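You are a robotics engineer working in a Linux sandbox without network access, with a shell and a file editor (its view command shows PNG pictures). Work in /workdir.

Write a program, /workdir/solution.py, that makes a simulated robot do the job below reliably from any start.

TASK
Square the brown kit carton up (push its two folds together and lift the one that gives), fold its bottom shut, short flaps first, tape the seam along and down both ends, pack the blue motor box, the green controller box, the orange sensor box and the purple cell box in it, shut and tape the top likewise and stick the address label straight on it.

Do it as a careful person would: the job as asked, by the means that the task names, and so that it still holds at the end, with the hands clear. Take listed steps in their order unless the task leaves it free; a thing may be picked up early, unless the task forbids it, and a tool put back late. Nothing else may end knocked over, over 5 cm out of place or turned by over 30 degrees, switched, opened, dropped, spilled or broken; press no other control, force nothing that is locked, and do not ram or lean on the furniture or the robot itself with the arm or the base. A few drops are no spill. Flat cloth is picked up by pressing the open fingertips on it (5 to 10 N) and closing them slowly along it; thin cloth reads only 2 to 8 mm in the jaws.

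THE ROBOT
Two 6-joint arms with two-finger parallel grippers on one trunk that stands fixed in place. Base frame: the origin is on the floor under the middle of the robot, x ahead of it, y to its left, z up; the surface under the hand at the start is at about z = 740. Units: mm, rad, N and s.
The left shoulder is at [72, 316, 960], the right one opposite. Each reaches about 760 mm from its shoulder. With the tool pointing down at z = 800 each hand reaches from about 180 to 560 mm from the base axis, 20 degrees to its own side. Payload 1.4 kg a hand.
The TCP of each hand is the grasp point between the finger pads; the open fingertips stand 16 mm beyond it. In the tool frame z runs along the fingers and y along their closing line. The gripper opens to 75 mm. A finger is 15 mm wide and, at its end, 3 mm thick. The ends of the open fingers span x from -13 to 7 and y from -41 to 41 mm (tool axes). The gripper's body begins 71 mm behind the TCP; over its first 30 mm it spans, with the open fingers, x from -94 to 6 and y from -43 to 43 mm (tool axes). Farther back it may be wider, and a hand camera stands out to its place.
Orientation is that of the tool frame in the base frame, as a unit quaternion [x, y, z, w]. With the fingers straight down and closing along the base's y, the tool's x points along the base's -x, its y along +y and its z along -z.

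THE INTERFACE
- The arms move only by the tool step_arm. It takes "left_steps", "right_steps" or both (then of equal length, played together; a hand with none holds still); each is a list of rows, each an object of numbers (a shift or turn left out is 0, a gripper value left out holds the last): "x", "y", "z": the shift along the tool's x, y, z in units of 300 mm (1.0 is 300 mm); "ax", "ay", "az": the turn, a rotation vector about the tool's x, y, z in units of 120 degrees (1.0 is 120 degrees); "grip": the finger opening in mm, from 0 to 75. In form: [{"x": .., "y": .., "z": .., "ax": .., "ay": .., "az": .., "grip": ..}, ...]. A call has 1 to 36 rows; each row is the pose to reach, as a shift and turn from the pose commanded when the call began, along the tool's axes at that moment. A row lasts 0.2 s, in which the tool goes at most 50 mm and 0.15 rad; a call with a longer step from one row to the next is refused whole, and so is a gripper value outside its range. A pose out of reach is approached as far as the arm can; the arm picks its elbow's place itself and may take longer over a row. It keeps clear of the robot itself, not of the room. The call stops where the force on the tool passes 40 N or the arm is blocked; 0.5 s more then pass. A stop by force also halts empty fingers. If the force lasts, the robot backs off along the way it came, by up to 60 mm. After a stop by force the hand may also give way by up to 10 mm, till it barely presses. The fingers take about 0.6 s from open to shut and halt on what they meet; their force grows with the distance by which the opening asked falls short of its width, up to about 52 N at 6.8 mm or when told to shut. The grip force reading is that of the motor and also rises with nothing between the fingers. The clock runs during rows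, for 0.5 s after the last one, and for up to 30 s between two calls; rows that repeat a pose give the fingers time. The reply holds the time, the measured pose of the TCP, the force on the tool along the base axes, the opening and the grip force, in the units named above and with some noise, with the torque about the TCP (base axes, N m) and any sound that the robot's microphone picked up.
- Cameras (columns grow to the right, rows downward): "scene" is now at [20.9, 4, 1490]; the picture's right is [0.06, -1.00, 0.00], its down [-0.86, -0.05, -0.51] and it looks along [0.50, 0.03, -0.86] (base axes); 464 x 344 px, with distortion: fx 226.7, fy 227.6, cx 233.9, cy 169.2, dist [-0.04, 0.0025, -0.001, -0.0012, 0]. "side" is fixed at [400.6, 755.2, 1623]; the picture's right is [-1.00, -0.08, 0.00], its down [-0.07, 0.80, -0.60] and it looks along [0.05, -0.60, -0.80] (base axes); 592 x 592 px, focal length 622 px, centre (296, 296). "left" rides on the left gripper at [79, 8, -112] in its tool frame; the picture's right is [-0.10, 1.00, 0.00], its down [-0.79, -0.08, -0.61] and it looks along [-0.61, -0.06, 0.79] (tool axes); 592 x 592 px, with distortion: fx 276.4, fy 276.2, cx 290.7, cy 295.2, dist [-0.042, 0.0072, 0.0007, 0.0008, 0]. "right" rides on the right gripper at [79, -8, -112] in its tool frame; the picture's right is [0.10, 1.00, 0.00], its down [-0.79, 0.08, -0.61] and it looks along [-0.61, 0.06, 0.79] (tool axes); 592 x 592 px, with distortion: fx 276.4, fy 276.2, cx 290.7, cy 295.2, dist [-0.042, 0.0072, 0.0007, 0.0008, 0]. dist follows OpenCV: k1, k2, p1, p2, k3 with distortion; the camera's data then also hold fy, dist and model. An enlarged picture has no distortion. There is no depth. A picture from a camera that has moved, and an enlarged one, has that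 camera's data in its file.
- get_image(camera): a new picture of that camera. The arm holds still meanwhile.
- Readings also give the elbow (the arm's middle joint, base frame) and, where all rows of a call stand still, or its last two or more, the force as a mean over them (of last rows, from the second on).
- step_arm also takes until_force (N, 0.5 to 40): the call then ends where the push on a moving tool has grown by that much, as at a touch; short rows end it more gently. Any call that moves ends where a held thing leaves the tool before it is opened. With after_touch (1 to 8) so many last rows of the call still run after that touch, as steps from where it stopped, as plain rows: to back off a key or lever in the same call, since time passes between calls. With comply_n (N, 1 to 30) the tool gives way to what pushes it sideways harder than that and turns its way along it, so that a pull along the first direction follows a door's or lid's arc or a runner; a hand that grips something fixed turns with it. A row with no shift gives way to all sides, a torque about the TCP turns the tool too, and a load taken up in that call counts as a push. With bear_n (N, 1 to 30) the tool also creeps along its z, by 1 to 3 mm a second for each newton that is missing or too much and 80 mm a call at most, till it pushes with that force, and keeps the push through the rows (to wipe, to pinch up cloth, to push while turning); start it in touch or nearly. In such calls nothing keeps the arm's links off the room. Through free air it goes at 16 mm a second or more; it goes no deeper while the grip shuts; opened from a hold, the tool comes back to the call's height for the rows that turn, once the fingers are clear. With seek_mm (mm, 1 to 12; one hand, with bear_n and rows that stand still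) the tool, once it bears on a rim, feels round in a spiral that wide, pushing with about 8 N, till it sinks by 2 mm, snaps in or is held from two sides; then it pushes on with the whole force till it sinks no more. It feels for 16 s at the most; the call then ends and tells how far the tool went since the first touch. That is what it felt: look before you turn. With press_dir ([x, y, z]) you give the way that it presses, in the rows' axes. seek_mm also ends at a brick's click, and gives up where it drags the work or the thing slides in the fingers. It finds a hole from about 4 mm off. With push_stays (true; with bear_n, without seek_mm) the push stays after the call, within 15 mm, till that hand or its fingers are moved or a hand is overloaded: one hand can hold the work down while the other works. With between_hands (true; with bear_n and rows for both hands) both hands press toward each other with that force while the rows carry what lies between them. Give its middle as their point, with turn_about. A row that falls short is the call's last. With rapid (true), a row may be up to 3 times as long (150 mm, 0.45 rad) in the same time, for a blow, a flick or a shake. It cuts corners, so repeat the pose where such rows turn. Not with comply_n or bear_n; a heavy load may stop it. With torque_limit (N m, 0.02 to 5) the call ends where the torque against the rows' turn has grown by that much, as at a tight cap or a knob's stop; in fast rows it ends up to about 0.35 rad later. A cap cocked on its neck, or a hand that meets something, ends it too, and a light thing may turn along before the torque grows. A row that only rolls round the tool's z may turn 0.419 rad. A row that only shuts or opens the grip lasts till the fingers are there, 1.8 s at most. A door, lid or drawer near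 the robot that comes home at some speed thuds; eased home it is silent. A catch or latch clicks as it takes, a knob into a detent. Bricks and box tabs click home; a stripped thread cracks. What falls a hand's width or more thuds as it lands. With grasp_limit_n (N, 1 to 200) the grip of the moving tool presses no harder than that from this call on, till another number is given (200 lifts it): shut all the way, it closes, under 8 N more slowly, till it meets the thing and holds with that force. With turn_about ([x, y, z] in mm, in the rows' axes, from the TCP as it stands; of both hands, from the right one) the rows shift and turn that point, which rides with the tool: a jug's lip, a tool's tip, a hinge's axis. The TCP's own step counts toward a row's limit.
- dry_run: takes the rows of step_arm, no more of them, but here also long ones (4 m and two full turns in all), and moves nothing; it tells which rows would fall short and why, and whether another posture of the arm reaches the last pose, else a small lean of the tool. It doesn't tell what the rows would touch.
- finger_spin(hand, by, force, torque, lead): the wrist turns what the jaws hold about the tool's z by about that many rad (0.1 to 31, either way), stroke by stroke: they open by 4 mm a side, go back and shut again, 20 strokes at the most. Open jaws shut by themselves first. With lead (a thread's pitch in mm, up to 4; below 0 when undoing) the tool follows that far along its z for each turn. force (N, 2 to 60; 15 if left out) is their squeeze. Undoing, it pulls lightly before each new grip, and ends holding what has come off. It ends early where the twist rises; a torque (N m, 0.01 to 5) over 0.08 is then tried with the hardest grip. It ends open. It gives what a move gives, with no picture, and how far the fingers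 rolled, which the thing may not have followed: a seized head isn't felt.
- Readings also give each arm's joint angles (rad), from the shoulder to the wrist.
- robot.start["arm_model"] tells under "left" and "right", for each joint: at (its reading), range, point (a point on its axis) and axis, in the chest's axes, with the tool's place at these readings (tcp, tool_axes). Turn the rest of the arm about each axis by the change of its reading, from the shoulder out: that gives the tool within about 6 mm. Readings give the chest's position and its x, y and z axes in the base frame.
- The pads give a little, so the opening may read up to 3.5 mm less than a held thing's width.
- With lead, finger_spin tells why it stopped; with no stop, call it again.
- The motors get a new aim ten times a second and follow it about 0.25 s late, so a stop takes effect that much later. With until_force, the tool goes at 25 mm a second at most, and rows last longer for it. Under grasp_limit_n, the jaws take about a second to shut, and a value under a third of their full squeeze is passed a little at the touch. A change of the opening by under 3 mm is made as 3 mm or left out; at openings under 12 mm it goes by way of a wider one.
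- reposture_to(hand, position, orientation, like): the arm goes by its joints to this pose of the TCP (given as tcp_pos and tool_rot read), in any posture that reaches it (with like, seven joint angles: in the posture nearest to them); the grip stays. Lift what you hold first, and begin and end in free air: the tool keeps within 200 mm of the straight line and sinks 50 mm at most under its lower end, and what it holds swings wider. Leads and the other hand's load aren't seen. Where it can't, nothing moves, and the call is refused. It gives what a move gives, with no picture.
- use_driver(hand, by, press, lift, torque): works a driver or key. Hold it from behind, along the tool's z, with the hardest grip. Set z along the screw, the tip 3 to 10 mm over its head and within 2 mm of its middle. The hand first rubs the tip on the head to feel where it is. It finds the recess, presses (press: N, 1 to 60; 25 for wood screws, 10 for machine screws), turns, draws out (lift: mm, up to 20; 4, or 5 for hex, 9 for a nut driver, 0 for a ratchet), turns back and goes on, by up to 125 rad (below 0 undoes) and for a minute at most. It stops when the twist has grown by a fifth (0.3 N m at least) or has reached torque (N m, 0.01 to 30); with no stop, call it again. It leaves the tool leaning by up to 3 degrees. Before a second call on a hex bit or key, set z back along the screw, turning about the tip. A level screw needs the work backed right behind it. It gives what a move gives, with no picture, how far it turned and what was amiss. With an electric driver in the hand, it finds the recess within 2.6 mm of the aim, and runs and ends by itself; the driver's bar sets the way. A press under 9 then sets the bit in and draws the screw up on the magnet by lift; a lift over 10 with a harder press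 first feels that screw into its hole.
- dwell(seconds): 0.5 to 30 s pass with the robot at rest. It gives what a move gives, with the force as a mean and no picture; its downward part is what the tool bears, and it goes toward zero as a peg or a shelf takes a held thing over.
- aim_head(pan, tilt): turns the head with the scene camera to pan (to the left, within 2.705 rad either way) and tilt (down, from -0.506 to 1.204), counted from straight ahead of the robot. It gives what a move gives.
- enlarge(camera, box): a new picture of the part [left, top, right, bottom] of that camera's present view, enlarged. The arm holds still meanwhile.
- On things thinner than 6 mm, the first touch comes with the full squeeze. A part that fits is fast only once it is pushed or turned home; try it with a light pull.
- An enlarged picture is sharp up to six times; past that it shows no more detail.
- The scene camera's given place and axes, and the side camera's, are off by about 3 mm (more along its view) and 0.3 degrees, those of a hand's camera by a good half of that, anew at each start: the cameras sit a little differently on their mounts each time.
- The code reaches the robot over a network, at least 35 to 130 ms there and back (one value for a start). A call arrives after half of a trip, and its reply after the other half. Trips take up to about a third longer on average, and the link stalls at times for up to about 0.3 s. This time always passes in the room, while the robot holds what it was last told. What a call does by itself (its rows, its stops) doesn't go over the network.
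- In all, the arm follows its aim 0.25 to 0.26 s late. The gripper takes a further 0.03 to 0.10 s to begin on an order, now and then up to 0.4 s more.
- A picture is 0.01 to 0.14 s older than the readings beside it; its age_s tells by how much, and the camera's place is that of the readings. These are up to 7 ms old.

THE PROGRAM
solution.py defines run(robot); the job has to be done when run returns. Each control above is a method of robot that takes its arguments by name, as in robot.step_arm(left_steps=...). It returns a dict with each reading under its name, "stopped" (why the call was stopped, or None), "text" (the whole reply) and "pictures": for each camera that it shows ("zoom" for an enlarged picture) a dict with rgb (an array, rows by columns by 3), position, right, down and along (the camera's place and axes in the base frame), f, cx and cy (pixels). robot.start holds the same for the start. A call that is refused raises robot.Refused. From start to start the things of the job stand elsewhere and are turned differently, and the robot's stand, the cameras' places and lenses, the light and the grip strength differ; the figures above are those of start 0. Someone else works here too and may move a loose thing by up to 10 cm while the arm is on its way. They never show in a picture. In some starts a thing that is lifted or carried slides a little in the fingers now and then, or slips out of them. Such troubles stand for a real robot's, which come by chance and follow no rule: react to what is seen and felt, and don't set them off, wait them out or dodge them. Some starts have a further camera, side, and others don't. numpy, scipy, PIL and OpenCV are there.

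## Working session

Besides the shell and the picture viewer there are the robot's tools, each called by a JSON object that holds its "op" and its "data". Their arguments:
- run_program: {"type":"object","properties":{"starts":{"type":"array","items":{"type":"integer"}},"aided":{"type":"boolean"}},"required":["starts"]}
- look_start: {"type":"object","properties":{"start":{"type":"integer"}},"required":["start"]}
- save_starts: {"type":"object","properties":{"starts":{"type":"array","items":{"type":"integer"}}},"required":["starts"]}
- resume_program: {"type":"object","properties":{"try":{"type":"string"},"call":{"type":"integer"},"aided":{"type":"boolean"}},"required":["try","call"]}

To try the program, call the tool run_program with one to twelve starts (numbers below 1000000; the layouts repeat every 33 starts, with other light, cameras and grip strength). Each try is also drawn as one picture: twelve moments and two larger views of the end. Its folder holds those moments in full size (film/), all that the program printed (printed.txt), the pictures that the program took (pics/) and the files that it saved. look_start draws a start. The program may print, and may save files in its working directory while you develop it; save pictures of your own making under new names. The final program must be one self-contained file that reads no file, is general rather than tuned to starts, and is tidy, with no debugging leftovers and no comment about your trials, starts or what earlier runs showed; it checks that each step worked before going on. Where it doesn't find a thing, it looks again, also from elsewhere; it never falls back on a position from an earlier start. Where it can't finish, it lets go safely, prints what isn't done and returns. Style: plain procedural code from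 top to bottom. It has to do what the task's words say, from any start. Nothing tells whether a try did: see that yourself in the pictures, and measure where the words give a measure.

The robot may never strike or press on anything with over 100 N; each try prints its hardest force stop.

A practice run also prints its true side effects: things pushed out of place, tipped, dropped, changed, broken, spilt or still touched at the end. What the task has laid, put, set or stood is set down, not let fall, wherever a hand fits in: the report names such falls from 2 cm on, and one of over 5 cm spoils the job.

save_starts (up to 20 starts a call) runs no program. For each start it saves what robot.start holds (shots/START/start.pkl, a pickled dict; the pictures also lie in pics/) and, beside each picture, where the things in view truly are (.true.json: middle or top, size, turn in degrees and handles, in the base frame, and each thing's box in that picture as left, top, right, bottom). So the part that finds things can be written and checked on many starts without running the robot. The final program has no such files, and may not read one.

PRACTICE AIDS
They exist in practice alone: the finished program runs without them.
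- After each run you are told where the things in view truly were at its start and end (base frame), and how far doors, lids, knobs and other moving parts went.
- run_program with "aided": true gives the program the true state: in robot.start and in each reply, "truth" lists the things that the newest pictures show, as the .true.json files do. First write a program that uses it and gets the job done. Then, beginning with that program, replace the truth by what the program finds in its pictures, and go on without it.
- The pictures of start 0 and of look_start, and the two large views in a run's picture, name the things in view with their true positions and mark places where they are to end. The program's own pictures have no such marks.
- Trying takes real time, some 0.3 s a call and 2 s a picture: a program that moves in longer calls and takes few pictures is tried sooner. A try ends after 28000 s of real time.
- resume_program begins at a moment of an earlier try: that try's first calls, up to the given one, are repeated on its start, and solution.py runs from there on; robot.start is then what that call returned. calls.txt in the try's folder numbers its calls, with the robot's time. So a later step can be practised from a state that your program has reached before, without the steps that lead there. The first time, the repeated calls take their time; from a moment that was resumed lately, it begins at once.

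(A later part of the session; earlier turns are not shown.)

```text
truly, at the start (base frame, mm): brown kit carton middle [464.0, -26.0, 742.0], turned -92.0 degrees; blue motor box middle [439.0, 160.0, 762.0], turned 100.0 degrees; brown kit carton inside top [419.0, -24.0, 818.0], turned -92.0 degrees; green controller box middle [429.0, 260.0, 759.0], turned 93.0 degrees; orange sensor box middle [546.0, 174.0, 760.0], turned 91.0 degrees; purple cell box middle [535.0, 273.0, 759.0], turned 102.0 degrees; address label middle [476.0, -513.0, 815.0], turned -82.0 degrees; brown kit carton back bottom flap middle [370.0, -173.0, 751.0], turned to 0.0 degrees (shut 90.0, open 0.0); brown kit carton front bottom flap middle [375.0, -23.0, 742.0], turned to 0.0 degrees (shut 90.0, open 0.0); brown kit carton left bottom flap middle [380.0, 12.0, 748.0], turned to 0.0 degrees (shut 90.0, open 0.0); brown kit carton right bottom flap middle [373.0, -208.0, 744.0], turned to -0.0 degrees (shut 90.0, open 0.0); brown kit carton back wall middle [459.0, -176.0, 751.0], turned to 178.0 degrees (shut 90.0, open 0.0); brown kit carton left wall middle [465.0, 9.0, 748.0], turned to 2.0 degrees (shut 90.0, open 0.0); brown kit carton right wall middle [458.0, -211.0, 744.0], turned to 2.0 degrees (shut 90.0, open 0.0); brown kit carton back top flap middle [548.0, -179.0, 751.0], turned to 0.0 degrees (shut 90.0, open 0.0); brown kit carton front top flap middle [553.0, -29.0, 742.0], turned to 0.0 degrees (shut 90.0, open 0.0)
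truly, at the end (base frame, mm): brown kit carton middle [507.0, -100.0, 742.0], turned -76.0 degrees; blue motor box middle [433.0, 260.0, 762.0], turned 102.0 degrees; brown kit carton inside top [464.0, -111.0, 818.0], turned -76.0 degrees; green controller box middle [421.0, 352.0, 759.0], turned 96.0 degrees; orange sensor box middle [542.0, 271.0, 760.0], turned 94.0 degrees; purple cell box middle [527.0, 370.0, 759.0], turned 105.0 degrees; address label middle [476.0, -513.0, 815.0], turned -82.0 degrees; red tape gun middle [332.0, -503.0, 769.0], turned 61.0 degrees; label feeder middle [502.0, -510.0, 777.0], turned -82.0 degrees; order board middle [484.0, 313.0, 744.0], turned 100.0 degrees; brown kit carton right bottom flap middle [471.0, -300.0, 745.0], turned to 0.6 degrees (shut 90.0, open 0.0); brown kit carton back bottom flap middle [458.0, -267.0, 751.0], turned to -0.3 degrees (shut 90.0, open 0.0)
truly, parts that move: brown kit carton back bottom flap turns from 90 (shut) to 0 (open) degrees: 0 at the start, -0.8 to 0.4 on the way, -0.3 at the end; brown kit carton front bottom flap turns from 90 (shut) to 0 (open) degrees: 0 at the start, 0 to 0.9 on the way, 0.8 at the end; brown kit carton left bottom flap turns from 90 (shut) to 0 (open) degrees: 0 at the start, -0.8 to 0.2 on the way, -0.5 at the end; brown kit carton right bottom flap turns from 90 (shut) to 0 (open) degrees: -0 at the start, -0 to 0.9 on the way, 0.6 at the end; brown kit carton back wall turns from 90 (shut) to 0 (open) degrees: 178 at the start, 176.2 to 178 on the way, 178 at the end; brown kit carton left wall turns from 90 (shut) to 0 (open) degrees: 2 at the start, 2 to 3.8 on the way, 2 at the end; brown kit carton right wall turns from 90 (shut) to 0 (open) degrees: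 2 at the start, 2 to 3.8 on the way, 2 at the end; brown kit carton back top flap turns from 90 (shut) to 0 (open) degrees: 0 at the start, -0.8 to 0.4 on the way, -0.8 at the end

start 209: the program ran to its end; ended at 14 s after 13 calls; force stops 0; side effects: none; picture: runs/090_start209/film.png
truly, at the start (base frame, mm): brown kit carton middle [468.0, 58.0, 742.0], turned -101.0 degrees; blue motor box middle [394.0, 388.0, 762.0], turned 57.0 degrees; brown kit carton inside top [424.0, 67.0, 818.0], turned -101.0 degrees; green controller box middle [455.0, 467.0, 759.0], turned 50.0 degrees; orange sensor box middle [481.0, 324.0, 760.0], turned 48.0 degrees; purple cell box middle [541.0, 404.0, 759.0], turned 59.0 degrees; address label middle [618.0, -387.0, 815.0], turned -93.0 degrees; brown kit carton back bottom flap middle [351.0, -71.0, 751.0], turned to 0.0 degrees (shut 90.0, open 0.0); brown kit carton right bottom flap middle [348.0, -106.0, 744.0], turned to -0.0 degrees (shut 90.0, open 0.0); brown kit carton back wall middle [438.0, -89.0, 751.0], turned to 178.0 degrees (shut 90.0, open 0.0); brown kit carton front bottom flap middle [381.0, 76.0, 742.0], turned to 0.0 degrees (shut 90.0, open 0.0); brown kit carton right wall middle [431.0, -123.0, 744.0], turned to 2.0 degrees (shut 90.0, open 0.0); brown kit carton left bottom flap middle [391.0, 110.0, 748.0], turned to 0.0 degrees (shut 90.0, open 0.0); brown kit carton left wall middle [475.0, 93.0, 748.0], turned to 2.0 degrees (shut 90.0, open 0.0); brown kit carton back top flap middle [525.0, -106.0, 751.0], turned to 0.0 degrees (shut 90.0, open 0.0); brown kit carton right top flap middle [515.0, -140.0, 744.0], turned to -0.0 degrees (shut 90.0, open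 0.0)
truly, at the end (base frame, mm): brown kit carton middle [468.0, 58.0, 742.0], turned -101.0 degrees; blue motor box middle [394.0, 388.0, 762.0], turned 57.0 degrees; brown kit carton inside top [424.0, 67.0, 818.0], turned -101.0 degrees; green controller box middle [455.0, 467.0, 759.0], turned 50.0 degrees; orange sensor box middle [481.0, 324.0, 760.0], turned 48.0 degrees; purple cell box middle [541.0, 404.0, 759.0], turned 59.0 degrees; address label middle [618.0, -387.0, 815.0], turned -93.0 degrees; order board middle [470.0, 394.0, 744.0], turned 54.0 degrees
truly, parts that move: brown kit carton back bottom flap turns from 90 (shut) to 0 (open) degrees: 0 at the start, 0 to 0 on the way, 0 at the end; brown kit carton right bottom flap turns from 90 (shut) to 0 (open) degrees: -0 at the start, -0 to -0 on the way, -0 at the end; brown kit carton back wall turns from 90 (shut) to 0 (open) degrees: 178 at the start, 178 to 178 on the way, 178 at the end; brown kit carton front bottom flap turns from 90 (shut) to 0 (open) degrees: 0 at the start, 0 to 0 on the way, 0 at the end; brown kit carton right wall turns from 90 (shut) to 0 (open) degrees: 2 at the start, 2 to 2 on the way, 2 at the end; brown kit carton left bottom flap turns from 90 (shut) to 0 (open) degrees: 0 at the start, 0 to 0 on the way, 0 at the end; brown kit carton left wall turns from 90 (shut) to 0 (open) degrees: 2 at the start, 2 to 2 on the way, 2 at the end; brown kit carton back top flap turns from 90 (shut) to 0 (open) degrees: 0 at the start, 0 to 0 on the way, 0 at the end

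start 215: the program ran to its end; ended at 251 s after 171 calls; force stops 0; side effects: none; picture: runs/090_start215/film.png
truly, at the start (base frame, mm): brown kit carton middle [366.0, 82.0, 742.0], turned -86.0 degrees; blue motor box middle [480.0, 340.0, 762.0], turned -139.0 degrees; brown kit carton inside top [321.0, 79.0, 818.0], turned -86.0 degrees; green controller box middle [400.0, 281.0, 759.0], turned -146.0 degrees; orange sensor box middle [413.0, 425.0, 760.0], turned -148.0 degrees; purple cell box middle [334.0, 365.0, 759.0], turned -137.0 degrees; address label middle [443.0, -389.0, 815.0], turned -102.0 degrees; order board middle [405.0, 355.0, 744.0], turned -142.0 degrees; label feeder middle [468.0, -395.0, 777.0], turned -102.0 degrees; red tape gun middle [419.0, -237.0, 769.0], turned -2.0 degrees; brown kit carton left wall middle [363.0, 118.0, 748.0], turned to 2.0 degrees (shut 90.0, open 0.0); brown kit carton left bottom flap middle [279.0, 112.0, 748.0], turned to 0.0 degrees (shut 90.0, open 0.0); brown kit carton left top flap middle [448.0, 123.0, 748.0], turned to 0.0 degrees (shut 90.0, open 0.0); brown kit carton front bottom flap middle [277.0, 76.0, 742.0], turned to 0.0 degrees (shut 90.0, open 0.0); brown kit carton right bottom flap middle [294.0, -108.0, 744.0], turned to -0.0 degrees (shut 90.0, open 0.0); brown kit carton front top flap middle [454.0, 89.0, 742.0], turned to 0.0 degrees (shut 90.0, open 0.0)
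truly, at the end (base frame, mm): brown kit carton middle [446.0, 18.0, 742.0], turned -89.0 degrees; blue motor box middle [480.0, 340.0, 762.0], turned -139.0 degrees; brown kit carton inside top [401.0, 18.0, 818.0], turned -89.0 degrees; green controller box middle [400.0, 281.0, 759.0], turned -146.0 degrees; orange sensor box middle [413.0, 425.0, 760.0], turned -148.0 degrees; purple cell box middle [334.0, 365.0, 759.0], turned -137.0 degrees; address label middle [443.0, -389.0, 815.0], turned -102.0 degrees; red tape gun middle [287.0, -443.0, 769.0], turned 71.0 degrees; order board middle [405.0, 355.0, 744.0], turned -142.0 degrees; label feeder middle [468.0, -395.0, 777.0], turned -102.0 degrees
truly, parts that move: brown kit carton left wall turns from 90 (shut) to 0 (open) degrees: 2 at the start, 2 to 135 on the way, 78.5 at the end; brown kit carton left bottom flap turns from 90 (shut) to 0 (open) degrees: 0 at the start, 0 to 0 on the way, -0 at the end; brown kit carton left top flap turns from 90 (shut) to 0 (open) degrees: 0 at the start, 0 to 4 on the way, 1.3 at the end; brown kit carton front bottom flap turns from 90 (shut) to 0 (open) degrees: 0 at the start, 0 to 0.4 on the way, 0.4 at the end; brown kit carton right bottom flap turns from 90 (shut) to 0 (open) degrees: -0 at the start, -0 to -0 on the way, -0 at the end; brown kit carton front top flap turns from 90 (shut) to 0 (open) degrees: 0 at the start, 0 to 0 on the way, 0 at the end; brown kit carton right wall turns from 90 (shut) to 0 (open) degrees: 2 at the start, 2 to 135 on the way, 78.5 at the end; brown kit carton back wall turns from 90 (shut) to 0 (open) degrees: 178 at the start, 45 to 178 on the way, 101.5 at the end

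start 216: the program ran to its end; ended at 151 s after 104 calls; force stops 0; side effects: kit carton back bottom is still touched; picture: runs/090_start216/film.png
truly, at the start (base frame, mm): brown kit carton middle [487.0, -46.0, 742.0], turned -69.0 degrees; blue motor box middle [427.0, 300.0, 762.0], turned 34.0 degrees; brown kit carton inside top [445.0, -62.0, 818.0], turned -69.0 degrees; green controller box middle [515.0, 349.0, 759.0], turned 27.0 degrees; orange sensor box middle [483.0, 208.0, 760.0], turned 25.0 degrees; purple cell box middle [570.0, 257.0, 759.0], turned 36.0 degrees; address label middle [522.0, -543.0, 815.0], turned -102.0 degrees; brown kit carton front bottom flap middle [403.0, -78.0, 742.0], turned to 0.0 degrees (shut 90.0, open 0.0); brown kit carton left bottom flap middle [395.0, -43.0, 748.0], turned to 0.0 degrees (shut 90.0, open 0.0); brown kit carton back bottom flap middle [456.0, -218.0, 751.0], turned to 0.0 degrees (shut 90.0, open 0.0); brown kit carton left wall middle [474.0, -13.0, 748.0], turned to 2.0 degrees (shut 90.0, open 0.0); brown kit carton back wall middle [539.0, -187.0, 751.0], turned to 178.0 degrees (shut 90.0, open 0.0); brown kit carton left top flap middle [554.0, 16.0, 748.0], turned to 0.0 degrees (shut 90.0, open 0.0); brown kit carton front top flap middle [570.0, -15.0, 742.0], turned to 0.0 degrees (shut 90.0, open 0.0); brown kit carton back top flap middle [623.0, -155.0, 751.0], turned to 0.0 degrees (shut 90.0, open 0.0); red tape gun middle [510.0, -393.0, 769.0], turned -1.0 degrees
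truly, at the end (base frame, mm): brown kit carton middle [350.0, -6.0, 758.0], turned -90.0 degrees; blue motor box middle [427.0, 300.0, 762.0], turned 34.0 degrees; brown kit carton inside top [271.0, -6.0, 798.0], turned -90.0 degrees; green controller box middle [515.0, 349.0, 759.0], turned 27.0 degrees; orange sensor box middle [483.0, 208.0, 760.0], turned 25.0 degrees; purple cell box middle [570.0, 257.0, 759.0], turned 36.0 degrees; address label middle [522.0, -543.0, 815.0], turned -102.0 degrees; red tape gun middle [382.0, -525.0, 769.0], turned 59.0 degrees; label feeder middle [548.0, -548.0, 777.0], turned -102.0 degrees; brown kit carton right wall middle [308.0, -119.0, 823.0], turned to 89.7 degrees (shut 90.0, open 0.0); brown kit carton left wall middle [308.0, 105.0, 823.0], turned to 89.7 degrees (shut 90.0, open 0.0); brown kit carton right bottom flap middle [237.0, -119.0, 776.0], turned to -0.1 degrees (shut 90.0, open 0.0); brown kit carton left bottom flap middle [237.0, 105.0, 777.0], turned to -0.0 degrees (shut 90.0, open 0.0); brown kit carton right top flap middle [379.0, -119.0, 869.0], turned to 0.0 degrees (shut 90.0, open 0.0)
truly, parts that move: brown kit carton front bottom flap turns from 90 (shut) to 0 (open) degrees: 0 at the start, 0 to 0.4 on the way, 0.4 at the end; brown kit carton left bottom flap turns from 90 (shut) to 0 (open) degrees: 0 at the start, 0 to 0 on the way, -0 at the end; brown kit carton back bottom flap turns from 90 (shut) to 0 (open) degrees: 0 at the start, 0 to 0.5 on the way, 0.5 at the end; brown kit carton left wall turns from 90 (shut) to 0 (open) degrees: 2 at the start, 2 to 135 on the way, 89.7 at the end; brown kit carton back wall turns from 90 (shut) to 0 (open) degrees: 178 at the start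, 45 to 178 on the way, 90.1 at the end; brown kit carton left top flap turns from 90 (shut) to 0 (open) degrees: 0 at the start, 0 to 2.1 on the way, 1.3 at the end; brown kit carton front top flap turns from 90 (shut) to 0 (open) degrees: 0 at the start, 0 to 0.8 on the way, 0.8 at the end; brown kit carton back top flap turns from 90 (shut) to 0 (open) degrees: 0 at the start, 0 to 0.2 on the way, 0.2 at the end

start 218: the program ran to its end; ended at 730 s after 460 calls; force stops 0; side effects: none; picture: runs/090_start218/film.png
truly, at the start (base frame, mm): brown kit carton middle [313.0, -15.0, 742.0], turned -66.0 degrees; blue motor box middle [287.0, 326.0, 762.0], turned 9.0 degrees; brown kit carton inside top [272.0, -33.0, 818.0], turned -66.0 degrees; green controller box middle [387.0, 333.0, 759.0], turned 2.0 degrees; orange sensor box middle [298.0, 218.0, 760.0], turned 0.0 degrees; purple cell box middle [398.0, 226.0, 759.0], turned 11.0 degrees; address label middle [466.0, -490.0, 815.0], turned -93.0 degrees; order board middle [343.0, 273.0, 744.0], turned 6.0 degrees; brown kit carton left top flap middle [376.0, 52.0, 748.0], turned to 0.0 degrees (shut 90.0, open 0.0); brown kit carton left bottom flap middle [221.0, -18.0, 748.0], turned to 0.0 degrees (shut 90.0, open 0.0); brown kit carton front bottom flap middle [232.0, -51.0, 742.0], turned to 0.0 degrees (shut 90.0, open 0.0); brown kit carton front top flap middle [394.0, 22.0, 742.0], turned to 0.0 degrees (shut 90.0, open 0.0); brown kit carton left wall middle [298.0, 17.0, 748.0], turned to 2.0 degrees (shut 90.0, open 0.0); brown kit carton back bottom flap middle [293.0, -188.0, 751.0], turned to 0.0 degrees (shut 90.0, open 0.0); brown kit carton back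 wall middle [374.0, -151.0, 751.0], turned to 178.0 degrees (shut 90.0, open 0.0); brown kit carton back top flap middle [455.0, -115.0, 751.0], turned to 0.0 degrees (shut 90.0, open 0.0)
truly, at the end (base frame, mm): brown kit carton middle [382.0, 86.0, 792.0], turned 20.0 degrees; blue motor box middle [371.0, 48.0, 760.0], turned -70.0 degrees; brown kit carton inside top [409.0, 14.0, 748.0], turned 20.0 degrees; green controller box middle [390.0, -4.0, 757.0], turned -70.0 degrees; orange sensor box middle [449.0, 79.0, 759.0], turned 112.0 degrees; purple cell box middle [467.0, 36.0, 758.0], turned 116.0 degrees; address label middle [424.0, -16.0, 845.0], turned -71.0 degrees; red tape gun middle [362.0, -348.0, 769.0], turned -1.0 degrees; order board middle [343.0, 273.0, 744.0], turned 6.0 degrees; label feeder middle [492.0, -492.0, 777.0], turned -93.0 degrees
truly, parts that move: brown kit carton left top flap turns from 90 (shut) to 0 (open) degrees: 0 at the start, 0 to 157.5 on the way, 95.4 at the end; brown kit carton left bottom flap turns from 90 (shut) to 0 (open) degrees: 0 at the start, 0 to 162.2 on the way, 89.7 at the end; brown kit carton front bottom flap turns from 90 (shut) to 0 (open) degrees: 0 at the start, -0.7 to 90.7 on the way, 90 at the end; brown kit carton front top flap turns from 90 (shut) to 0 (open) degrees: 0 at the start, -3.7 to 90.5 on the way, 90 at the end; brown kit carton left wall turns from 90 (shut) to 0 (open) degrees: 2 at the start, 2 to 135 on the way, 87.4 at the end; brown kit carton back bottom flap turns from 90 (shut) to 0 (open) degrees: 0 at the start, 0 to 90.5 on the way, 90 at the end; brown kit carton back wall turns from 90 (shut) to 0 (open) degrees: 178 at the start, 45 to 178 on the way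, 92.6 at the end; brown kit carton back top flap turns from 90 (shut) to 0 (open) degrees: 0 at the start, -0.9 to 90.6 on the way, 90.4 at the end

start 220: the program ran to its end; ended at 127 s after 92 calls; force stops 0; side effects: none; picture: runs/090_start220/film.png
truly, at the start (base frame, mm): brown kit carton middle [489.0, 158.0, 742.0], turned -87.0 degrees; blue motor box middle [462.0, 490.0, 762.0], turned -17.0 degrees; brown kit carton inside top [444.0, 156.0, 818.0], turned -87.0 degrees; green controller box middle [555.0, 453.0, 759.0], turned -24.0 degrees; orange sensor box middle [425.0, 389.0, 760.0], turned -26.0 degrees; purple cell box middle [519.0, 353.0, 759.0], turned -15.0 degrees; address label middle [581.0, -411.0, 815.0], turned -81.0 degrees; brown kit carton back bottom flap middle [409.0, 3.0, 751.0], turned to 0.0 degrees (shut 90.0, open 0.0); brown kit carton front bottom flap middle [400.0, 153.0, 742.0], turned to 0.0 degrees (shut 90.0, open 0.0); brown kit carton back wall middle [498.0, 9.0, 751.0], turned to 178.0 degrees (shut 90.0, open 0.0); brown kit carton left bottom flap middle [402.0, 188.0, 748.0], turned to 0.0 degrees (shut 90.0, open 0.0); brown kit carton left wall middle [487.0, 193.0, 748.0], turned to 2.0 degrees (shut 90.0, open 0.0); brown kit carton back top flap middle [587.0, 14.0, 751.0], turned to 0.0 degrees (shut 90.0, open 0.0); red tape gun middle [528.0, -198.0, 769.0], turned 10.0 degrees; order board middle [489.0, 419.0, 744.0], turned -20.0 degrees; brown kit carton front top flap middle [578.0, 163.0, 742.0], turned to 0.0 degrees (shut 90.0, open 0.0)
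truly, at the end (base frame, mm): brown kit carton middle [447.0, 0.0, 742.0], turned -89.0 degrees; blue motor box middle [460.0, 494.0, 762.0], turned -16.0 degrees; brown kit carton inside top [402.0, -1.0, 818.0], turned -89.0 degrees; green controller box middle [554.0, 458.0, 759.0], turned -23.0 degrees; orange sensor box middle [425.0, 392.0, 760.0], turned -25.0 degrees; purple cell box middle [519.0, 357.0, 759.0], turned -14.0 degrees; address label middle [581.0, -411.0, 815.0], turned -81.0 degrees; red tape gun middle [389.0, -489.0, 769.0], turned 72.0 degrees; order board middle [489.0, 423.0, 744.0], turned -19.0 degrees
truly, parts that move: brown kit carton back bottom flap turns from 90 (shut) to 0 (open) degrees: 0 at the start, 0 to 0 on the way, 0 at the end; brown kit carton front bottom flap turns from 90 (shut) to 0 (open) degrees: 0 at the start, 0 to 0.1 on the way, 0.1 at the end; brown kit carton back wall turns from 90 (shut) to 0 (open) degrees: 178 at the start, 45 to 178 on the way, 98.7 at the end; brown kit carton left bottom flap turns from 90 (shut) to 0 (open) degrees: 0 at the start, 0 to 0 on the way, -0 at the end; brown kit carton left wall turns from 90 (shut) to 0 (open) degrees: 2 at the start, 2 to 135 on the way, 81.3 at the end; brown kit carton back top flap turns from 90 (shut) to 0 (open) degrees: 0 at the start, 0 to 0 on the way, 0 at the end; brown kit carton front top flap turns from 90 (shut) to 0 (open) degrees: 0 at the start, 0 to 0 on the way, 0 at the end; brown kit carton left top flap turns from 90 (shut) to 0 (open) degrees: 0 at the start, 0 to 0 on the way, 0 at the end

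start 225: the program ran to its end; ended at 248 s after 166 calls; force stops 0; side effects: none; picture: runs/090_start225/film.png
truly, at the start (base frame, mm): brown kit carton middle [317.0, 89.0, 742.0], turned -95.0 degrees; blue motor box middle [249.0, 300.0, 762.0], turned 85.0 degrees; brown kit carton inside top [273.0, 93.0, 818.0], turned -95.0 degrees; green controller box middle [266.0, 398.0, 759.0], turned 78.0 degrees; orange sensor box middle [356.0, 284.0, 760.0], turned 76.0 degrees; purple cell box middle [372.0, 383.0, 759.0], turned 87.0 degrees; address label middle [358.0, -395.0, 815.0], turned -103.0 degrees; brown kit carton back wall middle [306.0, -60.0, 751.0], turned to 178.0 degrees (shut 90.0, open 0.0); brown kit carton back bottom flap middle [217.0, -53.0, 751.0], turned to 0.0 degrees (shut 90.0, open 0.0); brown kit carton front bottom flap middle [229.0, 96.0, 742.0], turned to 0.0 degrees (shut 90.0, open 0.0); brown kit carton back top flap middle [394.0, -67.0, 751.0], turned to 0.0 degrees (shut 90.0, open 0.0); brown kit carton left wall middle [320.0, 124.0, 748.0], turned to 2.0 degrees (shut 90.0, open 0.0); brown kit carton left bottom flap middle [236.0, 131.0, 748.0], turned to 0.0 degrees (shut 90.0, open 0.0); brown kit carton front top flap middle [406.0, 82.0, 742.0], turned to 0.0 degrees (shut 90.0, open 0.0); brown kit carton left top flap middle [405.0, 118.0, 748.0], turned to 0.0 degrees (shut 90.0, open 0.0); order board middle [314.0, 341.0, 744.0], turned 82.0 degrees
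truly, at the end (base frame, mm): brown kit carton middle [429.0, 114.0, 866.0], turned -61.0 degrees; blue motor box middle [249.0, 300.0, 762.0], turned 85.0 degrees; brown kit carton inside top [496.0, 151.0, 911.0], turned -61.0 degrees; green controller box middle [266.0, 398.0, 759.0], turned 78.0 degrees; orange sensor box middle [356.0, 284.0, 760.0], turned 76.0 degrees; purple cell box middle [372.0, 383.0, 759.0], turned 87.0 degrees; address label middle [358.0, -395.0, 815.0], turned -103.0 degrees; red tape gun middle [237.0, -354.0, 769.0], turned 71.0 degrees; label feeder middle [383.0, -401.0, 777.0], turned -103.0 degrees; order board middle [314.0, 341.0, 744.0], turned 82.0 degrees; brown kit carton left wall middle [444.0, 247.0, 866.0], turned to 87.5 degrees (shut 90.0, open 0.0); brown kit carton left bottom flap middle [460.0, 213.0, 910.0], turned to 95.4 degrees (shut 90.0, open 0.0); brown kit carton left top flap middle [444.0, 246.0, 782.0], turned to 1.5 degrees (shut 90.0, open 0.0)
truly, parts that move: brown kit carton back wall turns from 90 (shut) to 0 (open) degrees: 178 at the start, 45 to 178 on the way, 92.6 at the end; brown kit carton back bottom flap turns from 90 (shut) to 0 (open) degrees: 0 at the start, 0 to 90.4 on the way, 49.8 at the end; brown kit carton front bottom flap turns from 90 (shut) to 0 (open) degrees: 0 at the start, -0.1 to 90.5 on the way, 53.7 at the end; brown kit carton back top flap turns from 90 (shut) to 0 (open) degrees: 0 at the start, -0.9 to 1 on the way, 0 at the end; brown kit carton left wall turns from 90 (shut) to 0 (open) degrees: 2 at the start, 2 to 135 on the way, 87.5 at the end; brown kit carton left bottom flap turns from 90 (shut) to 0 (open) degrees: 0 at the start, 0 to 157.5 on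 the way, 95.4 at the end; brown kit carton front top flap turns from 90 (shut) to 0 (open) degrees: 0 at the start, 0 to 2.4 on the way, 0.3 at the end; brown kit carton left top flap turns from 90 (shut) to 0 (open) degrees: 0 at the start, 0 to 1.5 on the way, 1.5 at the end

start 226: the program ran to its end; ended at 298 s after 194 calls; force stops 0; side effects: none; picture: runs/090_start226/film.png
truly, at the start (base frame, mm): brown kit carton middle [467.0, -42.0, 742.0], turned -108.0 degrees; blue motor box middle [411.0, 397.0, 762.0], turned -24.0 degrees; brown kit carton inside top [424.0, -29.0, 818.0], turned -108.0 degrees; green controller box middle [499.0, 349.0, 759.0], turned -31.0 degrees; orange sensor box middle [363.0, 301.0, 760.0], turned -33.0 degrees; purple cell box middle [451.0, 254.0, 759.0], turned -22.0 degrees; address label middle [531.0, -556.0, 815.0], turned -94.0 degrees; order board middle [430.0, 323.0, 744.0], turned -27.0 degrees; brown kit carton back bottom flap middle [337.0, -158.0, 751.0], turned to 0.0 degrees (shut 90.0, open 0.0); brown kit carton front bottom flap middle [382.0, -15.0, 742.0], turned to 0.0 degrees (shut 90.0, open 0.0); brown kit carton left bottom flap middle [396.0, 17.0, 748.0], turned to 0.0 degrees (shut 90.0, open 0.0); brown kit carton back wall middle [421.0, -185.0, 751.0], turned to 178.0 degrees (shut 90.0, open 0.0); brown kit carton left wall middle [477.0, -9.0, 748.0], turned to 2.0 degrees (shut 90.0, open 0.0); brown kit carton back top flap middle [506.0, -212.0, 751.0], turned to 0.0 degrees (shut 90.0, open 0.0); brown kit carton front top flap middle [551.0, -69.0, 742.0], turned to 0.0 degrees (shut 90.0, open 0.0); brown kit carton left top flap middle [558.0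, -34.0, 748.0], turned to 0.0 degrees (shut 90.0, open 0.0)
truly, at the end (base frame, mm): brown kit carton middle [390.0, -16.0, 742.0], turned -134.0 degrees; blue motor box middle [411.0, 397.0, 762.0], turned -24.0 degrees; brown kit carton inside top [358.0, 15.0, 818.0], turned -134.0 degrees; green controller box middle [499.0, 349.0, 759.0], turned -31.0 degrees; orange sensor box middle [363.0, 301.0, 760.0], turned -33.0 degrees; purple cell box middle [451.0, 254.0, 759.0], turned -22.0 degrees; address label middle [531.0, -556.0, 815.0], turned -94.0 degrees; red tape gun middle [322.0, -600.0, 769.0], turned 47.0 degrees; order board middle [430.0, 323.0, 744.0], turned -27.0 degrees; brown kit carton right top flap middle [373.0, -154.0, 819.0], turned to 1.4 degrees (shut 90.0, open 0.0); label feeder middle [557.0, -558.0, 777.0], turned -94.0 degrees
truly, parts that move: brown kit carton back bottom flap turns from 90 (shut) to 0 (open) degrees: 0 at the start, 0 to 0.5 on the way, 0.5 at the end; brown kit carton front bottom flap turns from 90 (shut) to 0 (open) degrees: 0 at the start, -0.1 to 0.5 on the way, 0.5 at the end; brown kit carton left bottom flap turns from 90 (shut) to 0 (open) degrees: 0 at the start, 0 to 0.1 on the way, 0.1 at the end; brown kit carton back wall turns from 90 (shut) to 0 (open) degrees: 178 at the start, 45 to 178 on the way, 89 at the end; brown kit carton left wall turns from 90 (shut) to 0 (open) degrees: 2 at the start, 2 to 135 on the way, 91 at the end; brown kit carton back top flap turns from 90 (shut) to 0 (open) degrees: 0 at the start, 0 to 0.5 on the way, 0.5 at the end; brown kit carton front top flap turns from 90 (shut) to 0 (open) degrees: 0 at the start, 0 to 2.5 on the way, 1.2 at the end; brown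 kit carton left top flap turns from 90 (shut) to 0 (open) degrees: 0 at the start, 0 to 0.5 on the way, 0.3 at the end

start 230: the program ran to its end; ended at 262 s after 169 calls; force stops 0; side effects: none; picture: runs/090_start230/film.png
truly, at the start (base frame, mm): brown kit carton middle [369.0, 97.0, 742.0], turned -94.0 degrees; blue motor box middle [259.0, 347.0, 762.0], turned 85.0 degrees; brown kit carton inside top [325.0, 100.0, 819.0], turned -94.0 degrees; green controller box middle [277.0, 445.0, 759.0], turned 78.0 degrees; orange sensor box middle [366.0, 331.0, 760.0], turned 76.0 degrees; purple cell box middle [383.0, 430.0, 759.0], turned 87.0 degrees; address label middle [364.0, -448.0, 815.0], turned -97.0 degrees; brown kit carton back bottom flap middle [270.0, -47.0, 751.0], turned to 0.0 degrees (shut 90.0, open 0.0); order board middle [324.0, 388.0, 744.0], turned 82.0 degrees; brown kit carton back wall middle [359.0, -53.0, 751.0], turned to 178.0 degrees (shut 90.0, open 0.0); brown kit carton front bottom flap middle [281.0, 103.0, 742.0], turned to -0.0 degrees (shut 90.0, open 0.0); brown kit carton left bottom flap middle [287.0, 138.0, 748.0], turned to 0.0 degrees (shut 90.0, open 0.0); brown kit carton left wall middle [372.0, 132.0, 748.0], turned to 2.0 degrees (shut 90.0, open 0.0); brown kit carton back top flap middle [448.0, -59.0, 751.0], turned to 0.0 degrees (shut 90.0, open 0.0); brown kit carton front top flap middle [458.0, 91.0, 742.0], turned to -0.0 degrees (shut 90.0, open 0.0); red tape gun middle [362.0, -226.0, 769.0], turned -7.0 degrees
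truly, at the end (base frame, mm): brown kit carton middle [374.0, 149.0, 866.0], turned -84.0 degrees; blue motor box middle [259.0, 347.0, 762.0], turned 85.0 degrees; brown kit carton inside top [451.0, 157.0, 911.0], turned -84.0 degrees; green controller box middle [277.0, 445.0, 759.0], turned 78.0 degrees; orange sensor box middle [366.0, 331.0, 760.0], turned 76.0 degrees; purple cell box middle [383.0, 430.0, 759.0], turned 87.0 degrees; address label middle [364.0, -448.0, 815.0], turned -97.0 degrees; red tape gun middle [248.0, -408.0, 769.0], turned 60.0 degrees; label feeder middle [390.0, -451.0, 777.0], turned -97.0 degrees; order board middle [324.0, 388.0, 744.0], turned 82.0 degrees; brown kit carton left wall middle [439.0, 265.0, 866.0], turned to 87.4 degrees (shut 90.0, open 0.0); brown kit carton left bottom flap middle [441.0, 227.0, 910.0], turned to 94.3 degrees (shut 90.0, open 0.0); brown kit carton left top flap middle [439.0, 264.0, 782.0], turned to 1.5 degrees (shut 90.0, open 0.0); brown kit carton front bottom flap middle [405.0, 152.0, 940.0], turned to 52.9 degrees (shut 90.0, open 0.0); brown kit carton front top flap middle [375.0, 149.0, 778.0], turned to 0.8 degrees (shut 90.0, open 0.0)
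truly, parts that move: brown kit carton back bottom flap turns from 90 (shut) to 0 (open) degrees: 0 at the start, 0 to 90.5 on the way, 50 at the end; brown kit carton back wall turns from 90 (shut) to 0 (open) degrees: 178 at the start, 45 to 178 on the way, 92.6 at the end; brown kit carton front bottom flap turns from 90 (shut) to 0 (open) degrees: -0 at the start, -0.4 to 90.5 on the way, 52.9 at the end; brown kit carton left bottom flap turns from 90 (shut) to 0 (open) degrees: 0 at the start, 0 to 156.6 on the way, 94.3 at the end; brown kit carton left wall turns from 90 (shut) to 0 (open) degrees: 2 at the start, 2 to 135 on the way, 87.4 at the end; brown kit carton back top flap turns from 90 (shut) to 0 (open) degrees: 0 at the start, 0 to 1.3 on the way, 0.1 at the end; brown kit carton front top flap turns from 90 (shut) to 0 (open) degrees: -0 at the start, -0 to 1.7 on the way, 0.8 at the end; brown kit carton left top flap turns from 90 (shut) to 0 (open) degrees: 0 at the start, 0 to 1.6 on the way, 1.5 at the end
```

```bash
cd /workdir && for s in 198 199 204 207 209 215 216 218 220 225 226 230; do echo "=== $s"; cat runs/090_start$s/printed.txt | tail -3 | cut -c1-250; done; wc -l runs/090_*/out.txt
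```

```text
=== 198
=== 199
=== 204
=== 207
=== 209
=== 215
=== 216
=== 218
=== 220
=== 225
=== 226
=== 230
   246 runs/090_start198/out.txt
   104 runs/090_start199/out.txt
   296 runs/090_start204/out.txt
   166 runs/090_start207/out.txt
    15 runs/090_start209/out.txt
   117 runs/090_start215/out.txt
    65 runs/090_start216/out.txt
   278 runs/090_start218/out.txt
    54 runs/090_start220/out.txt
   104 runs/090_start225/out.txt
   127 runs/090_start226/out.txt
   105 runs/090_start230/out.txt
  1677 total
```

```bash
cd /workdir && cat src/base.py src/clear.py
```

```text
import itertools
import math
import numpy as np
import cv2
from scipy.spatial.transform import Rotation

HANDS = ("left", "right")
SIDE = {"left": 1.0, "right": -1.0}
TABLE = 740.0
X, Y, Z = np.eye(3)
S = {}


class Trouble(Exception):
    """A step that cannot be finished."""


# ---------------------------------------------------------------- geometry

def vec(*a):
    return np.array(a, float)


def unit(v):
    v = np.asarray(v, float)
    return v / np.linalg.norm(v)


def spin(w):
    """The rotation by a rotation vector in rad."""
    return cv2.Rodrigues(np.asarray(w, float))[0]


def rot(axis, deg):
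    return spin(unit(axis) * math.radians(deg))


def rotvec(R):
    return Rotation.from_matrix(R).as_rotvec()


def pose(p, R=np.eye(3)):
    T = np.eye(4)
    T[:3, :3] = R
    T[:3, 3] = p
    return T


def inv(T):
    return pose(-T[:3, :3].T @ T[:3, 3], T[:3, :3].T)


def at(T, p):
    return np.asarray(p, float) @ T[:3, :3].T + T[:3, 3]


def nudge(x):
    """A small change of pose from three shifts in mm and three turns in degrees."""
    return pose(x[:3], spin(np.radians(x[3:6])))


def shifted(T, d):
    return pose(T[:3, 3] + np.asarray(d, float), T[:3, :3])


def turned(T, point, axis, deg):
    R = rot(axis, deg)
    return pose(point + R @ (T[:3, 3] - point), R @ T[:3, :3])


def tool_axes(z, x):
    """Tool orientation with the fingers along z and the hand camera toward x."""
    z = unit(z)
    y = unit(np.cross(z, x))
    return np.column_stack([np.cross(y, z), y, z])


def blend(A, B, t):
    w = rotvec(A[:3, :3].T @ B[:3, :3])
    return pose(A[:3, 3] + t * (B[:3, 3] - A[:3, 3]), A[:3, :3] @ spin(w * t))


def gap(A, B):
    return np.linalg.norm(A[:3, 3] - B[:3, 3]), np.linalg.norm(rotvec(A[:3, :3].T @ B[:3, :3]))


# ---------------------------------------------------------------- kinematics

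LOW = vec(-2.583, -1.536, 0.035, -1.536, 0.035, -2.059)
HIGH = vec(3.019, 2.059, 3.054, 1.536, 3.107, 2.059)
WRIST = vec(-44.0, 0.0, -166.3)
UPPER, FORE, FORE_BEND, NECK = 264.0, math.hypot(60, 245), math.atan2(60, 245), 74.0
TIP = vec(-3.0, 0.0, 16.0)
STIFF = vec(80, 80, 80, 10, 11, 10)
FLEX = np.radians([0.06, 0.06, 0.06, 0.5, 0.5, 0.5])
WIND_UP, WIND_UP_PER_N = 34.0, 5.0
STAND = [(pose([-30, 0, 1100]), vec(32, 32, 400), 32), (pose([0, 0, 870]), vec(150, 420, 20))]


def chain(hand, q):
    """Points and axes of the six joints, and the tool pose, for joint angles q."""
    s = SIDE[hand]
    points = np.array([[60, 0, 919], [80, 0, 960], [80, 0, 1224], [20, 0, 1469], [20, 0, 1543], [20, 0, 1543.0]])
    points[:, 1] = 300 * s
    axes = np.array([-s * Z, Y, Y, Y, -s * X, Y])
    T = pose([64, 133.7 * s, 1543], np.column_stack([X, s * Z, -s * Y]))
    for i in range(5, -1, -1):
        R = spin(axes[i] * q[i])
        points[i + 1:] = (points[i + 1:] - points[i]) @ R.T + points[i]
        axes[i + 1:] = axes[i + 1:] @ R.T
        T = pose(R @ (T[:3, 3] - points[i]) + points[i], R @ T[:3, :3])
    return points, axes, T


def joints_for(hand, T):
    """Joint angles for a tool pose and their least distance from a limit in rad (below 0: out of reach)."""
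    s = SIDE[hand]
    w = at(T, WRIST) - vec(60, 300 * s, 960)
    swing = math.atan2(w[1], w[0])
    c, n = math.cos(swing), math.sin(swing)
    R = np.array([[c, n, 0], [-n, c, 0], [0, 0, 1]]) @ T[:3, :3]
    z = R[:, 2]
    q5 = math.acos(max(-1, min(1, -s * z[1])))
    pitch = math.atan2(z[0], z[2])
    if pitch < -1.0:
        pitch += 2 * math.pi
    out = math.hypot(w[0], w[1]) - 20 - NECK * math.sin(pitch)
    up = w[2] - NECK * math.cos(pitch)
    d = math.hypot(out, up)
    bend = math.acos(max(-1, min(1, (d * d - UPPER ** 2 - FORE ** 2) / (2 * UPPER * FORE))))
    q2 = math.atan2(out, up) - math.atan2(FORE * math.sin(bend), UPPER + FORE * math.cos(bend))
    q3 = bend + FORE_BEND
    ref = vec(math.cos(pitch), 0, -math.sin(pitch))
    q6 = math.atan2(-s * np.cross(ref, R[:, 0]) @ z, ref @ R[:, 0])
    q = vec(-s * swing, q2, q3, pitch - q2 - q3, q5, q6)
    margin = min((q - LOW).min(), (HIGH - q).min(), (UPPER + FORE - d) / 150)
    return q, margin


def weight_torque(hand, q):
    """What the arm's own weight does to each joint, in N m."""
    points, axes, T = chain(hand, q)
    centres = np.vstack([points[1], (points[1:4] + points[2:5]) / 2, points[4], at(T, [-27, 0, -101])])
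    weights = vec(0, 13.7, 9.8, 4.4, 3.9, 7.2)
    total = np.cumsum(weights[::-1])[::-1]
    levers = np.cumsum((centres * weights[:, None])[::-1], 0)[::-1] - total[:, None] * points
    return (axes[:, 1] * levers[:, 0] - axes[:, 0] * levers[:, 1]) / 1000


def true_pose(hand, q, error=None):
    """Where the tool truly is at motor angles q; error holds the joints' zero errors and the arm's base error."""
    error = S["error"][hand] if error is None else error
    base = pose([60, 300 * SIDE[hand], 920])
    T = chain(hand, q + np.radians(error[:6]) + FLEX * weight_torque(hand, q))[2]
    return base @ nudge(error[6:12]) @ inv(base) @ T


def motor_joints(hand, T):
    """Motor angles that put the tool truly at T, and their least distance from a limit."""
    error = S["error"][hand]
    base = pose([60, 300 * SIDE[hand], 920])
    q, margin = joints_for(hand, base @ inv(nudge(error[6:12])) @ inv(base) @ T)
    q = q - np.radians(error[:6]) - FLEX * weight_torque(hand, q)
    straight = 1 - math.cos(max(0.0, q[2] - FORE_BEND) / 2)
    return q, min(margin, (q - LOW).min(), (HIGH - q).min(), straight * 3.4)


def reach_margin(hand, poses):
    return min(motor_joints(hand, T)[1] for T in poses)


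def tip_pose(point, R, tip=TIP):
    return pose(np.asarray(point, float) - R @ tip, R)


def give(hand, q, push, point):
    """How far each joint has to be wound up for the tool to exert push (N) at one of its points."""
    points, axes, T = chain(hand, q)
    return (axes * np.cross(at(T, point) - points, np.asarray(push, float))).sum(1) / 1000 * (1 / STIFF + FLEX)


def pressing(hand, T, push, point=TIP):
    """The pose to command so that the soft arm rests at T while it exerts push (N) at a point of the tool,
    or as much of it as the arm allows without taking itself for blocked."""
    q = motor_joints(hand, T)[0]
    wound = give(hand, q, push, point)
    aim = true_pose(hand, q + wound)
    far = np.linalg.norm(aim[:3, 3] - T[:3, 3]) - WIND_UP_PER_N * np.linalg.norm(push)
    return aim if far < WIND_UP else true_pose(hand, q + wound * WIND_UP / far)


def command_for(hand, T):
    """The pose to send for the tool to come to T, making up for the weight of what the hand holds."""
    q, margin = motor_joints(hand, T)
    if margin < -0.08:
        raise Trouble(f"the {hand} hand can't reach {T[:3, 3].round()}")
    if margin < 0: print('beyond reach',hand,T[:3,3],np.degrees(q))
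    if hand in S["load"]:
        weight, point = S["load"][hand]
        q = q + give(hand, q, weight * Z, point)
    return chain(hand, np.clip(q, np.maximum(LOW + 0.005, (-9, -9, FORE_BEND + 0.15, -9, -9, -9)), HIGH - 0.005))[2]


# ---------------------------------------------------------------- moving

def begin(robot):
    S["robot"] = robot
    S["reply"] = robot.start
    S["error"] = {h: np.zeros(12) for h in HANDS}
    S["load"], S["held"], S["taken at"], S["places"], S["flaps"] = {}, {}, {}, {}, {}
    S["heard"], S["stopped"] = "", set()
    S["things"] = {"table": [(pose([600, 0, TABLE - 50]), vec(450, 900, 50))], "stand": STAND}
    S["sent"] = {h: read_pose(h) for h in HANDS}
    S["aim"] = {h: where(h) for h in HANDS}


def read_pose(hand):
    r = S["reply"]
    return pose(r[hand + "_tcp_pos"], Rotation.from_quat(r[hand + "_tool_rot"]).as_matrix())


def under_load(hand, q):
    """Motor angles q with the give of the links under what the hand is pressing on."""
    return q - FLEX * STIFF * (joints_for(hand, S["sent"][hand])[0] - q)


def where(hand):
    return true_pose(hand, under_load(hand, joints_for(hand, read_pose(hand))[0]))


def force(hand):
    return np.array(S["reply"][hand + "_wrist_force"], float)


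def width(hand):
    return S["reply"][hand + "_width"]


def call(name, **args):
    r = getattr(S["robot"], name)(**args)
    if "left_tcp_pos" in r:
        S["reply"] = r
    S["heard"] += "".join(line for line in r["text"].split("\n") if line.startswith("heard"))
    return r


def row_for(start, T, grip):
    D = inv(start) @ T
    row = dict(zip(("x", "y", "z"), map(float, D[:3, 3] / 300)))
    row.update(zip(("ax", "ay", "az"), map(float, rotvec(D[:3, :3]) / math.radians(120))))
    if grip is not None:
        row["grip"] = float(grip)
    return row


def move(paths, speed=200.0, turn=0.68, grips=None, hold=0, **options):
    """Takes the hands through their lists of poses together; tells why it stopped early, or None."""
    paths = {h: ([p] if isinstance(p, np.ndarray) and p.ndim == 2 else list(p)) for h, p in paths.items()}
    grips = grips or {}
    for h in grips:
        paths.setdefault(h, [S["aim"][h]])
    last = {h: S["aim"][h] for h in paths}
    aims = []
    for k in range(max(len(p) for p in paths.values())):
        goal = {h: p[min(k, len(p) - 1)] for h, p in paths.items()}
        gaps = [gap(last[h], goal[h]) for h in paths]
        n = max(1, math.ceil(max(max(d / speed, a / turn) for d, a in gaps) / 0.2 - 1e-6))
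        aims += [{h: blend(last[h], goal[h], (i + 1) / n) for h in paths} for i in range(n)]
        last = goal
    aims += [last] * hold
    rapid = speed > 225 or turn > 0.7
    if rapid:
        options["rapid"] = True
    rows, row_aims, last = [], [], S["sent"]
    for aim in aims:
        row = {h: command_for(h, T) for h, T in aim.items()}
        n = 1 + int(max(max(d / 48, a / 0.145) for d, a in (gap(last[h], row[h]) for h in row)) / (3 if rapid else 1))
        rows += [{h: blend(last[h], row[h], (i + 1) / n) for h in row} for i in range(n)]
        row_aims += [aim] * n
        last = row
    first = 0
    while first < len(rows):
        end = first + 1
        while end < min(len(rows), first + 36) and all(gap(S["sent"][h], T)[1] < 2.0 for h, T in rows[end].items()):
            end += 1
        steps = {h + "_steps": [row_for(S["sent"][h], row[h], grips.get(h)) for row in rows[first:end]] for h in paths}
        reply = call("step_arm", **steps, **options)
        if reply["stopped"] or "as far as the arm can" in reply["text"]:
            S["stopped"] = set(HANDS)
            for h in paths:
                S["sent"][h] = read_pose(h)
                S["aim"][h] = where(h)
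            return reply["stopped"] or "out of reach"
        S["sent"].update(rows[end - 1])
        S["aim"].update(row_aims[end - 1])
        first = end
    return None


def start_afresh(hand):
    """After a stop the commanded pose is known only roughly; an absolute move on the spot makes it known again."""
    r, T = S["reply"], read_pose(hand)
    try:
        call("reposture_to", hand=hand, position=r[hand + "_tcp_pos"], orientation=r[hand + "_tool_rot"], like=r[hand + "_joint angles"])
    except S["robot"].Refused:
        return
    S["sent"][hand] = T
    S["aim"][hand] = where(hand)
    S["stopped"].discard(hand)


def settle(goals, within=1.5, tries=2):
    """Makes up for the joints' friction till the fingertips are at their goals."""
    for _ in range(tries):
        off = {h: at(T, TIP) - at(where(h), TIP) for h, T in goals.items()}
        paths = {h: shifted(S["aim"][h], d * min(1.0, 8 / np.linalg.norm(d))) for h, d in off.items() if np.linalg.norm(d) > within}
        if not paths:
            return
        move(paths)


# ---------------------------------------------------------------- keeping clear

def hand_balls(opening):
    """Balls (x, y, z, radius in the tool frame) that mark out a hand."""
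    balls = []
    for z, back, thick in ((16, -10, 3), (0, -22, 6), (-17, -40, 12), (-32, -60, 20), (-43, -96, 27), (-66, -96, 27)):
        balls += [(x, s * (opening / 2 + thick), z, 0) for s in (-1, 1) for x in np.linspace(back, 6, 1 + math.ceil((6 - back) / 26))]
    balls += [(x, y, -74, 10) for x in (-85, -57, -30, -3) for y in (-34, 0, 34)]
    balls += [(-44, 0, z, 31) for z in (-105, -135, -165, -185)]
    return np.array(balls + [(10, 0, -118, 8), (40, 0, -118, 8), (79, 0, -117, 23)], float)


def arm_balls(hand, T, opening):
    """Balls in the base frame that mark out an arm with its tool at T."""
    points, own = chain(hand, joints_for(hand, T)[0])[0], hand_balls(opening)
    links = [np.column_stack([np.linspace(points[i], points[i + 1], n), np.full(n, r)]) for i, n, r in ((1, 7, 45), (2, 7, 42), (3, 3, 36))]
    own = np.vstack([own, S["held"].get(hand, np.zeros((0, 4)))])
    return np.vstack([np.column_stack([at(T, own[:, :3]), own[:, 3]]), *links])


def distance(balls, blocks):
    """The least distance from balls to blocks (pose, half size, and the radius of their upright edges)."""
    least = 1000.0
    for T, half, *radius in blocks:
        r = radius[0] if radius else 0.0
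        d = np.abs((balls[:, :3] - T[:3, 3]) @ T[:3, :3]) - half + (r, r, 0)
        d = np.column_stack([np.linalg.norm(np.maximum(d[:, :2], 0), axis=1) + np.minimum(d[:, :2].max(1), 0) - r, d[:, 2]])
        least = min(least, (np.linalg.norm(np.maximum(d, 0), axis=1) + np.minimum(d.max(1), 0) - balls[:, 3]).min())
    return least


def between(a, b):
    return (np.linalg.norm(a[:, None, :3] - b[None, :, :3], axis=2) - a[:, 3:] - b[:, 3]).min()


def blocks_but(names):
    return [block for name, blocks in S["things"].items() if name not in names for block in blocks]


def holding(hand, T, balls, weight=0.0, centre=(0, 0, 0)):
    """Notes that a hand carries a thing, which lies at T in the tool's frame."""
    S["held"][hand] = np.column_stack([at(T, balls[:, :3]), balls[:, 3]])
    S["load"][hand] = weight, at(T, centre)
    S["taken at"][hand] = where(hand)


def room(hand, poses, opening=None, but=()):
    """How near an arm comes to the things on the table, but for some, at these poses."""
    opening = width(hand) if opening is None else opening
    return distance(np.vstack([arm_balls(hand, T, opening) for T in poses]), blocks_but(but))


def route(hand, B, opening):
    """Poses on a way by the joints to B, with the arm raised as far as the things in between need."""
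    a, b = motor_joints(hand, S["aim"][hand])[0], motor_joints(hand, B)[0]
    enough = min(25, room(hand, [S["aim"][hand]], opening), room(hand, [B], opening)) - 3
    best = -1000, [B]
    for lifts in sorted(itertools.product((0, 0.15, 0.3, 0.5), repeat=2), key=sum):
        raised = [np.clip(q + lift * vec(0, -0.7, -0.6, 0.5, 0, 0), np.minimum(q, LOW + 0.15), np.maximum(q, HIGH - 0.15))
                  for q, lift in zip((a, b), lifts)]
        stops = [a, *raised, b]
        path = [true_pose(hand, p + (q - p) * t) for p, q in zip(stops, stops[1:])
                for t in np.linspace(0, 1, 1 + math.ceil(np.abs(q - p).max() / 0.11))[1:]][:-1] + [B]
        if reach_margin(hand, path) >= 0:
            best = max(best, (room(hand, path, opening), path), key=lambda c: c[0])
            if best[0] >= enough:
                break
    if best[0] < enough: print('tight route',hand,best[0],enough)
    return best[1]


def travel(goals, grips=None, **options):
    """A quick move through free air; where the arms would meet on the way, one goes after the other."""
    for h in S["stopped"] & set(goals):
        start_afresh(h)
    opening = {h: max(width(h), (grips or {}).get(h, 0)) for h in HANDS}
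    paths = {h: route(h, T, opening[h]) for h, T in goals.items()}
    plans = [[paths]]
    if len(paths) == 2:
        plans += [[{h: paths[h]} for h in order] for order in (HANDS, HANDS[::-1])]

    def apart(plan):
        now, least = dict(S["aim"]), 30.0
        for part in plan:
            for k in range(max(map(len, part.values()))):
                now.update({h: p[min(k, len(p) - 1)] for h, p in part.items()})
                least = min(least, between(*(arm_balls(h, now[h], opening[h]) for h in HANDS)))
        return least

    for part in max(plans, key=apart):
        stop = move(part, speed=380, turn=1.2, grips=grips, **options)
        if stop:
            return stop
```

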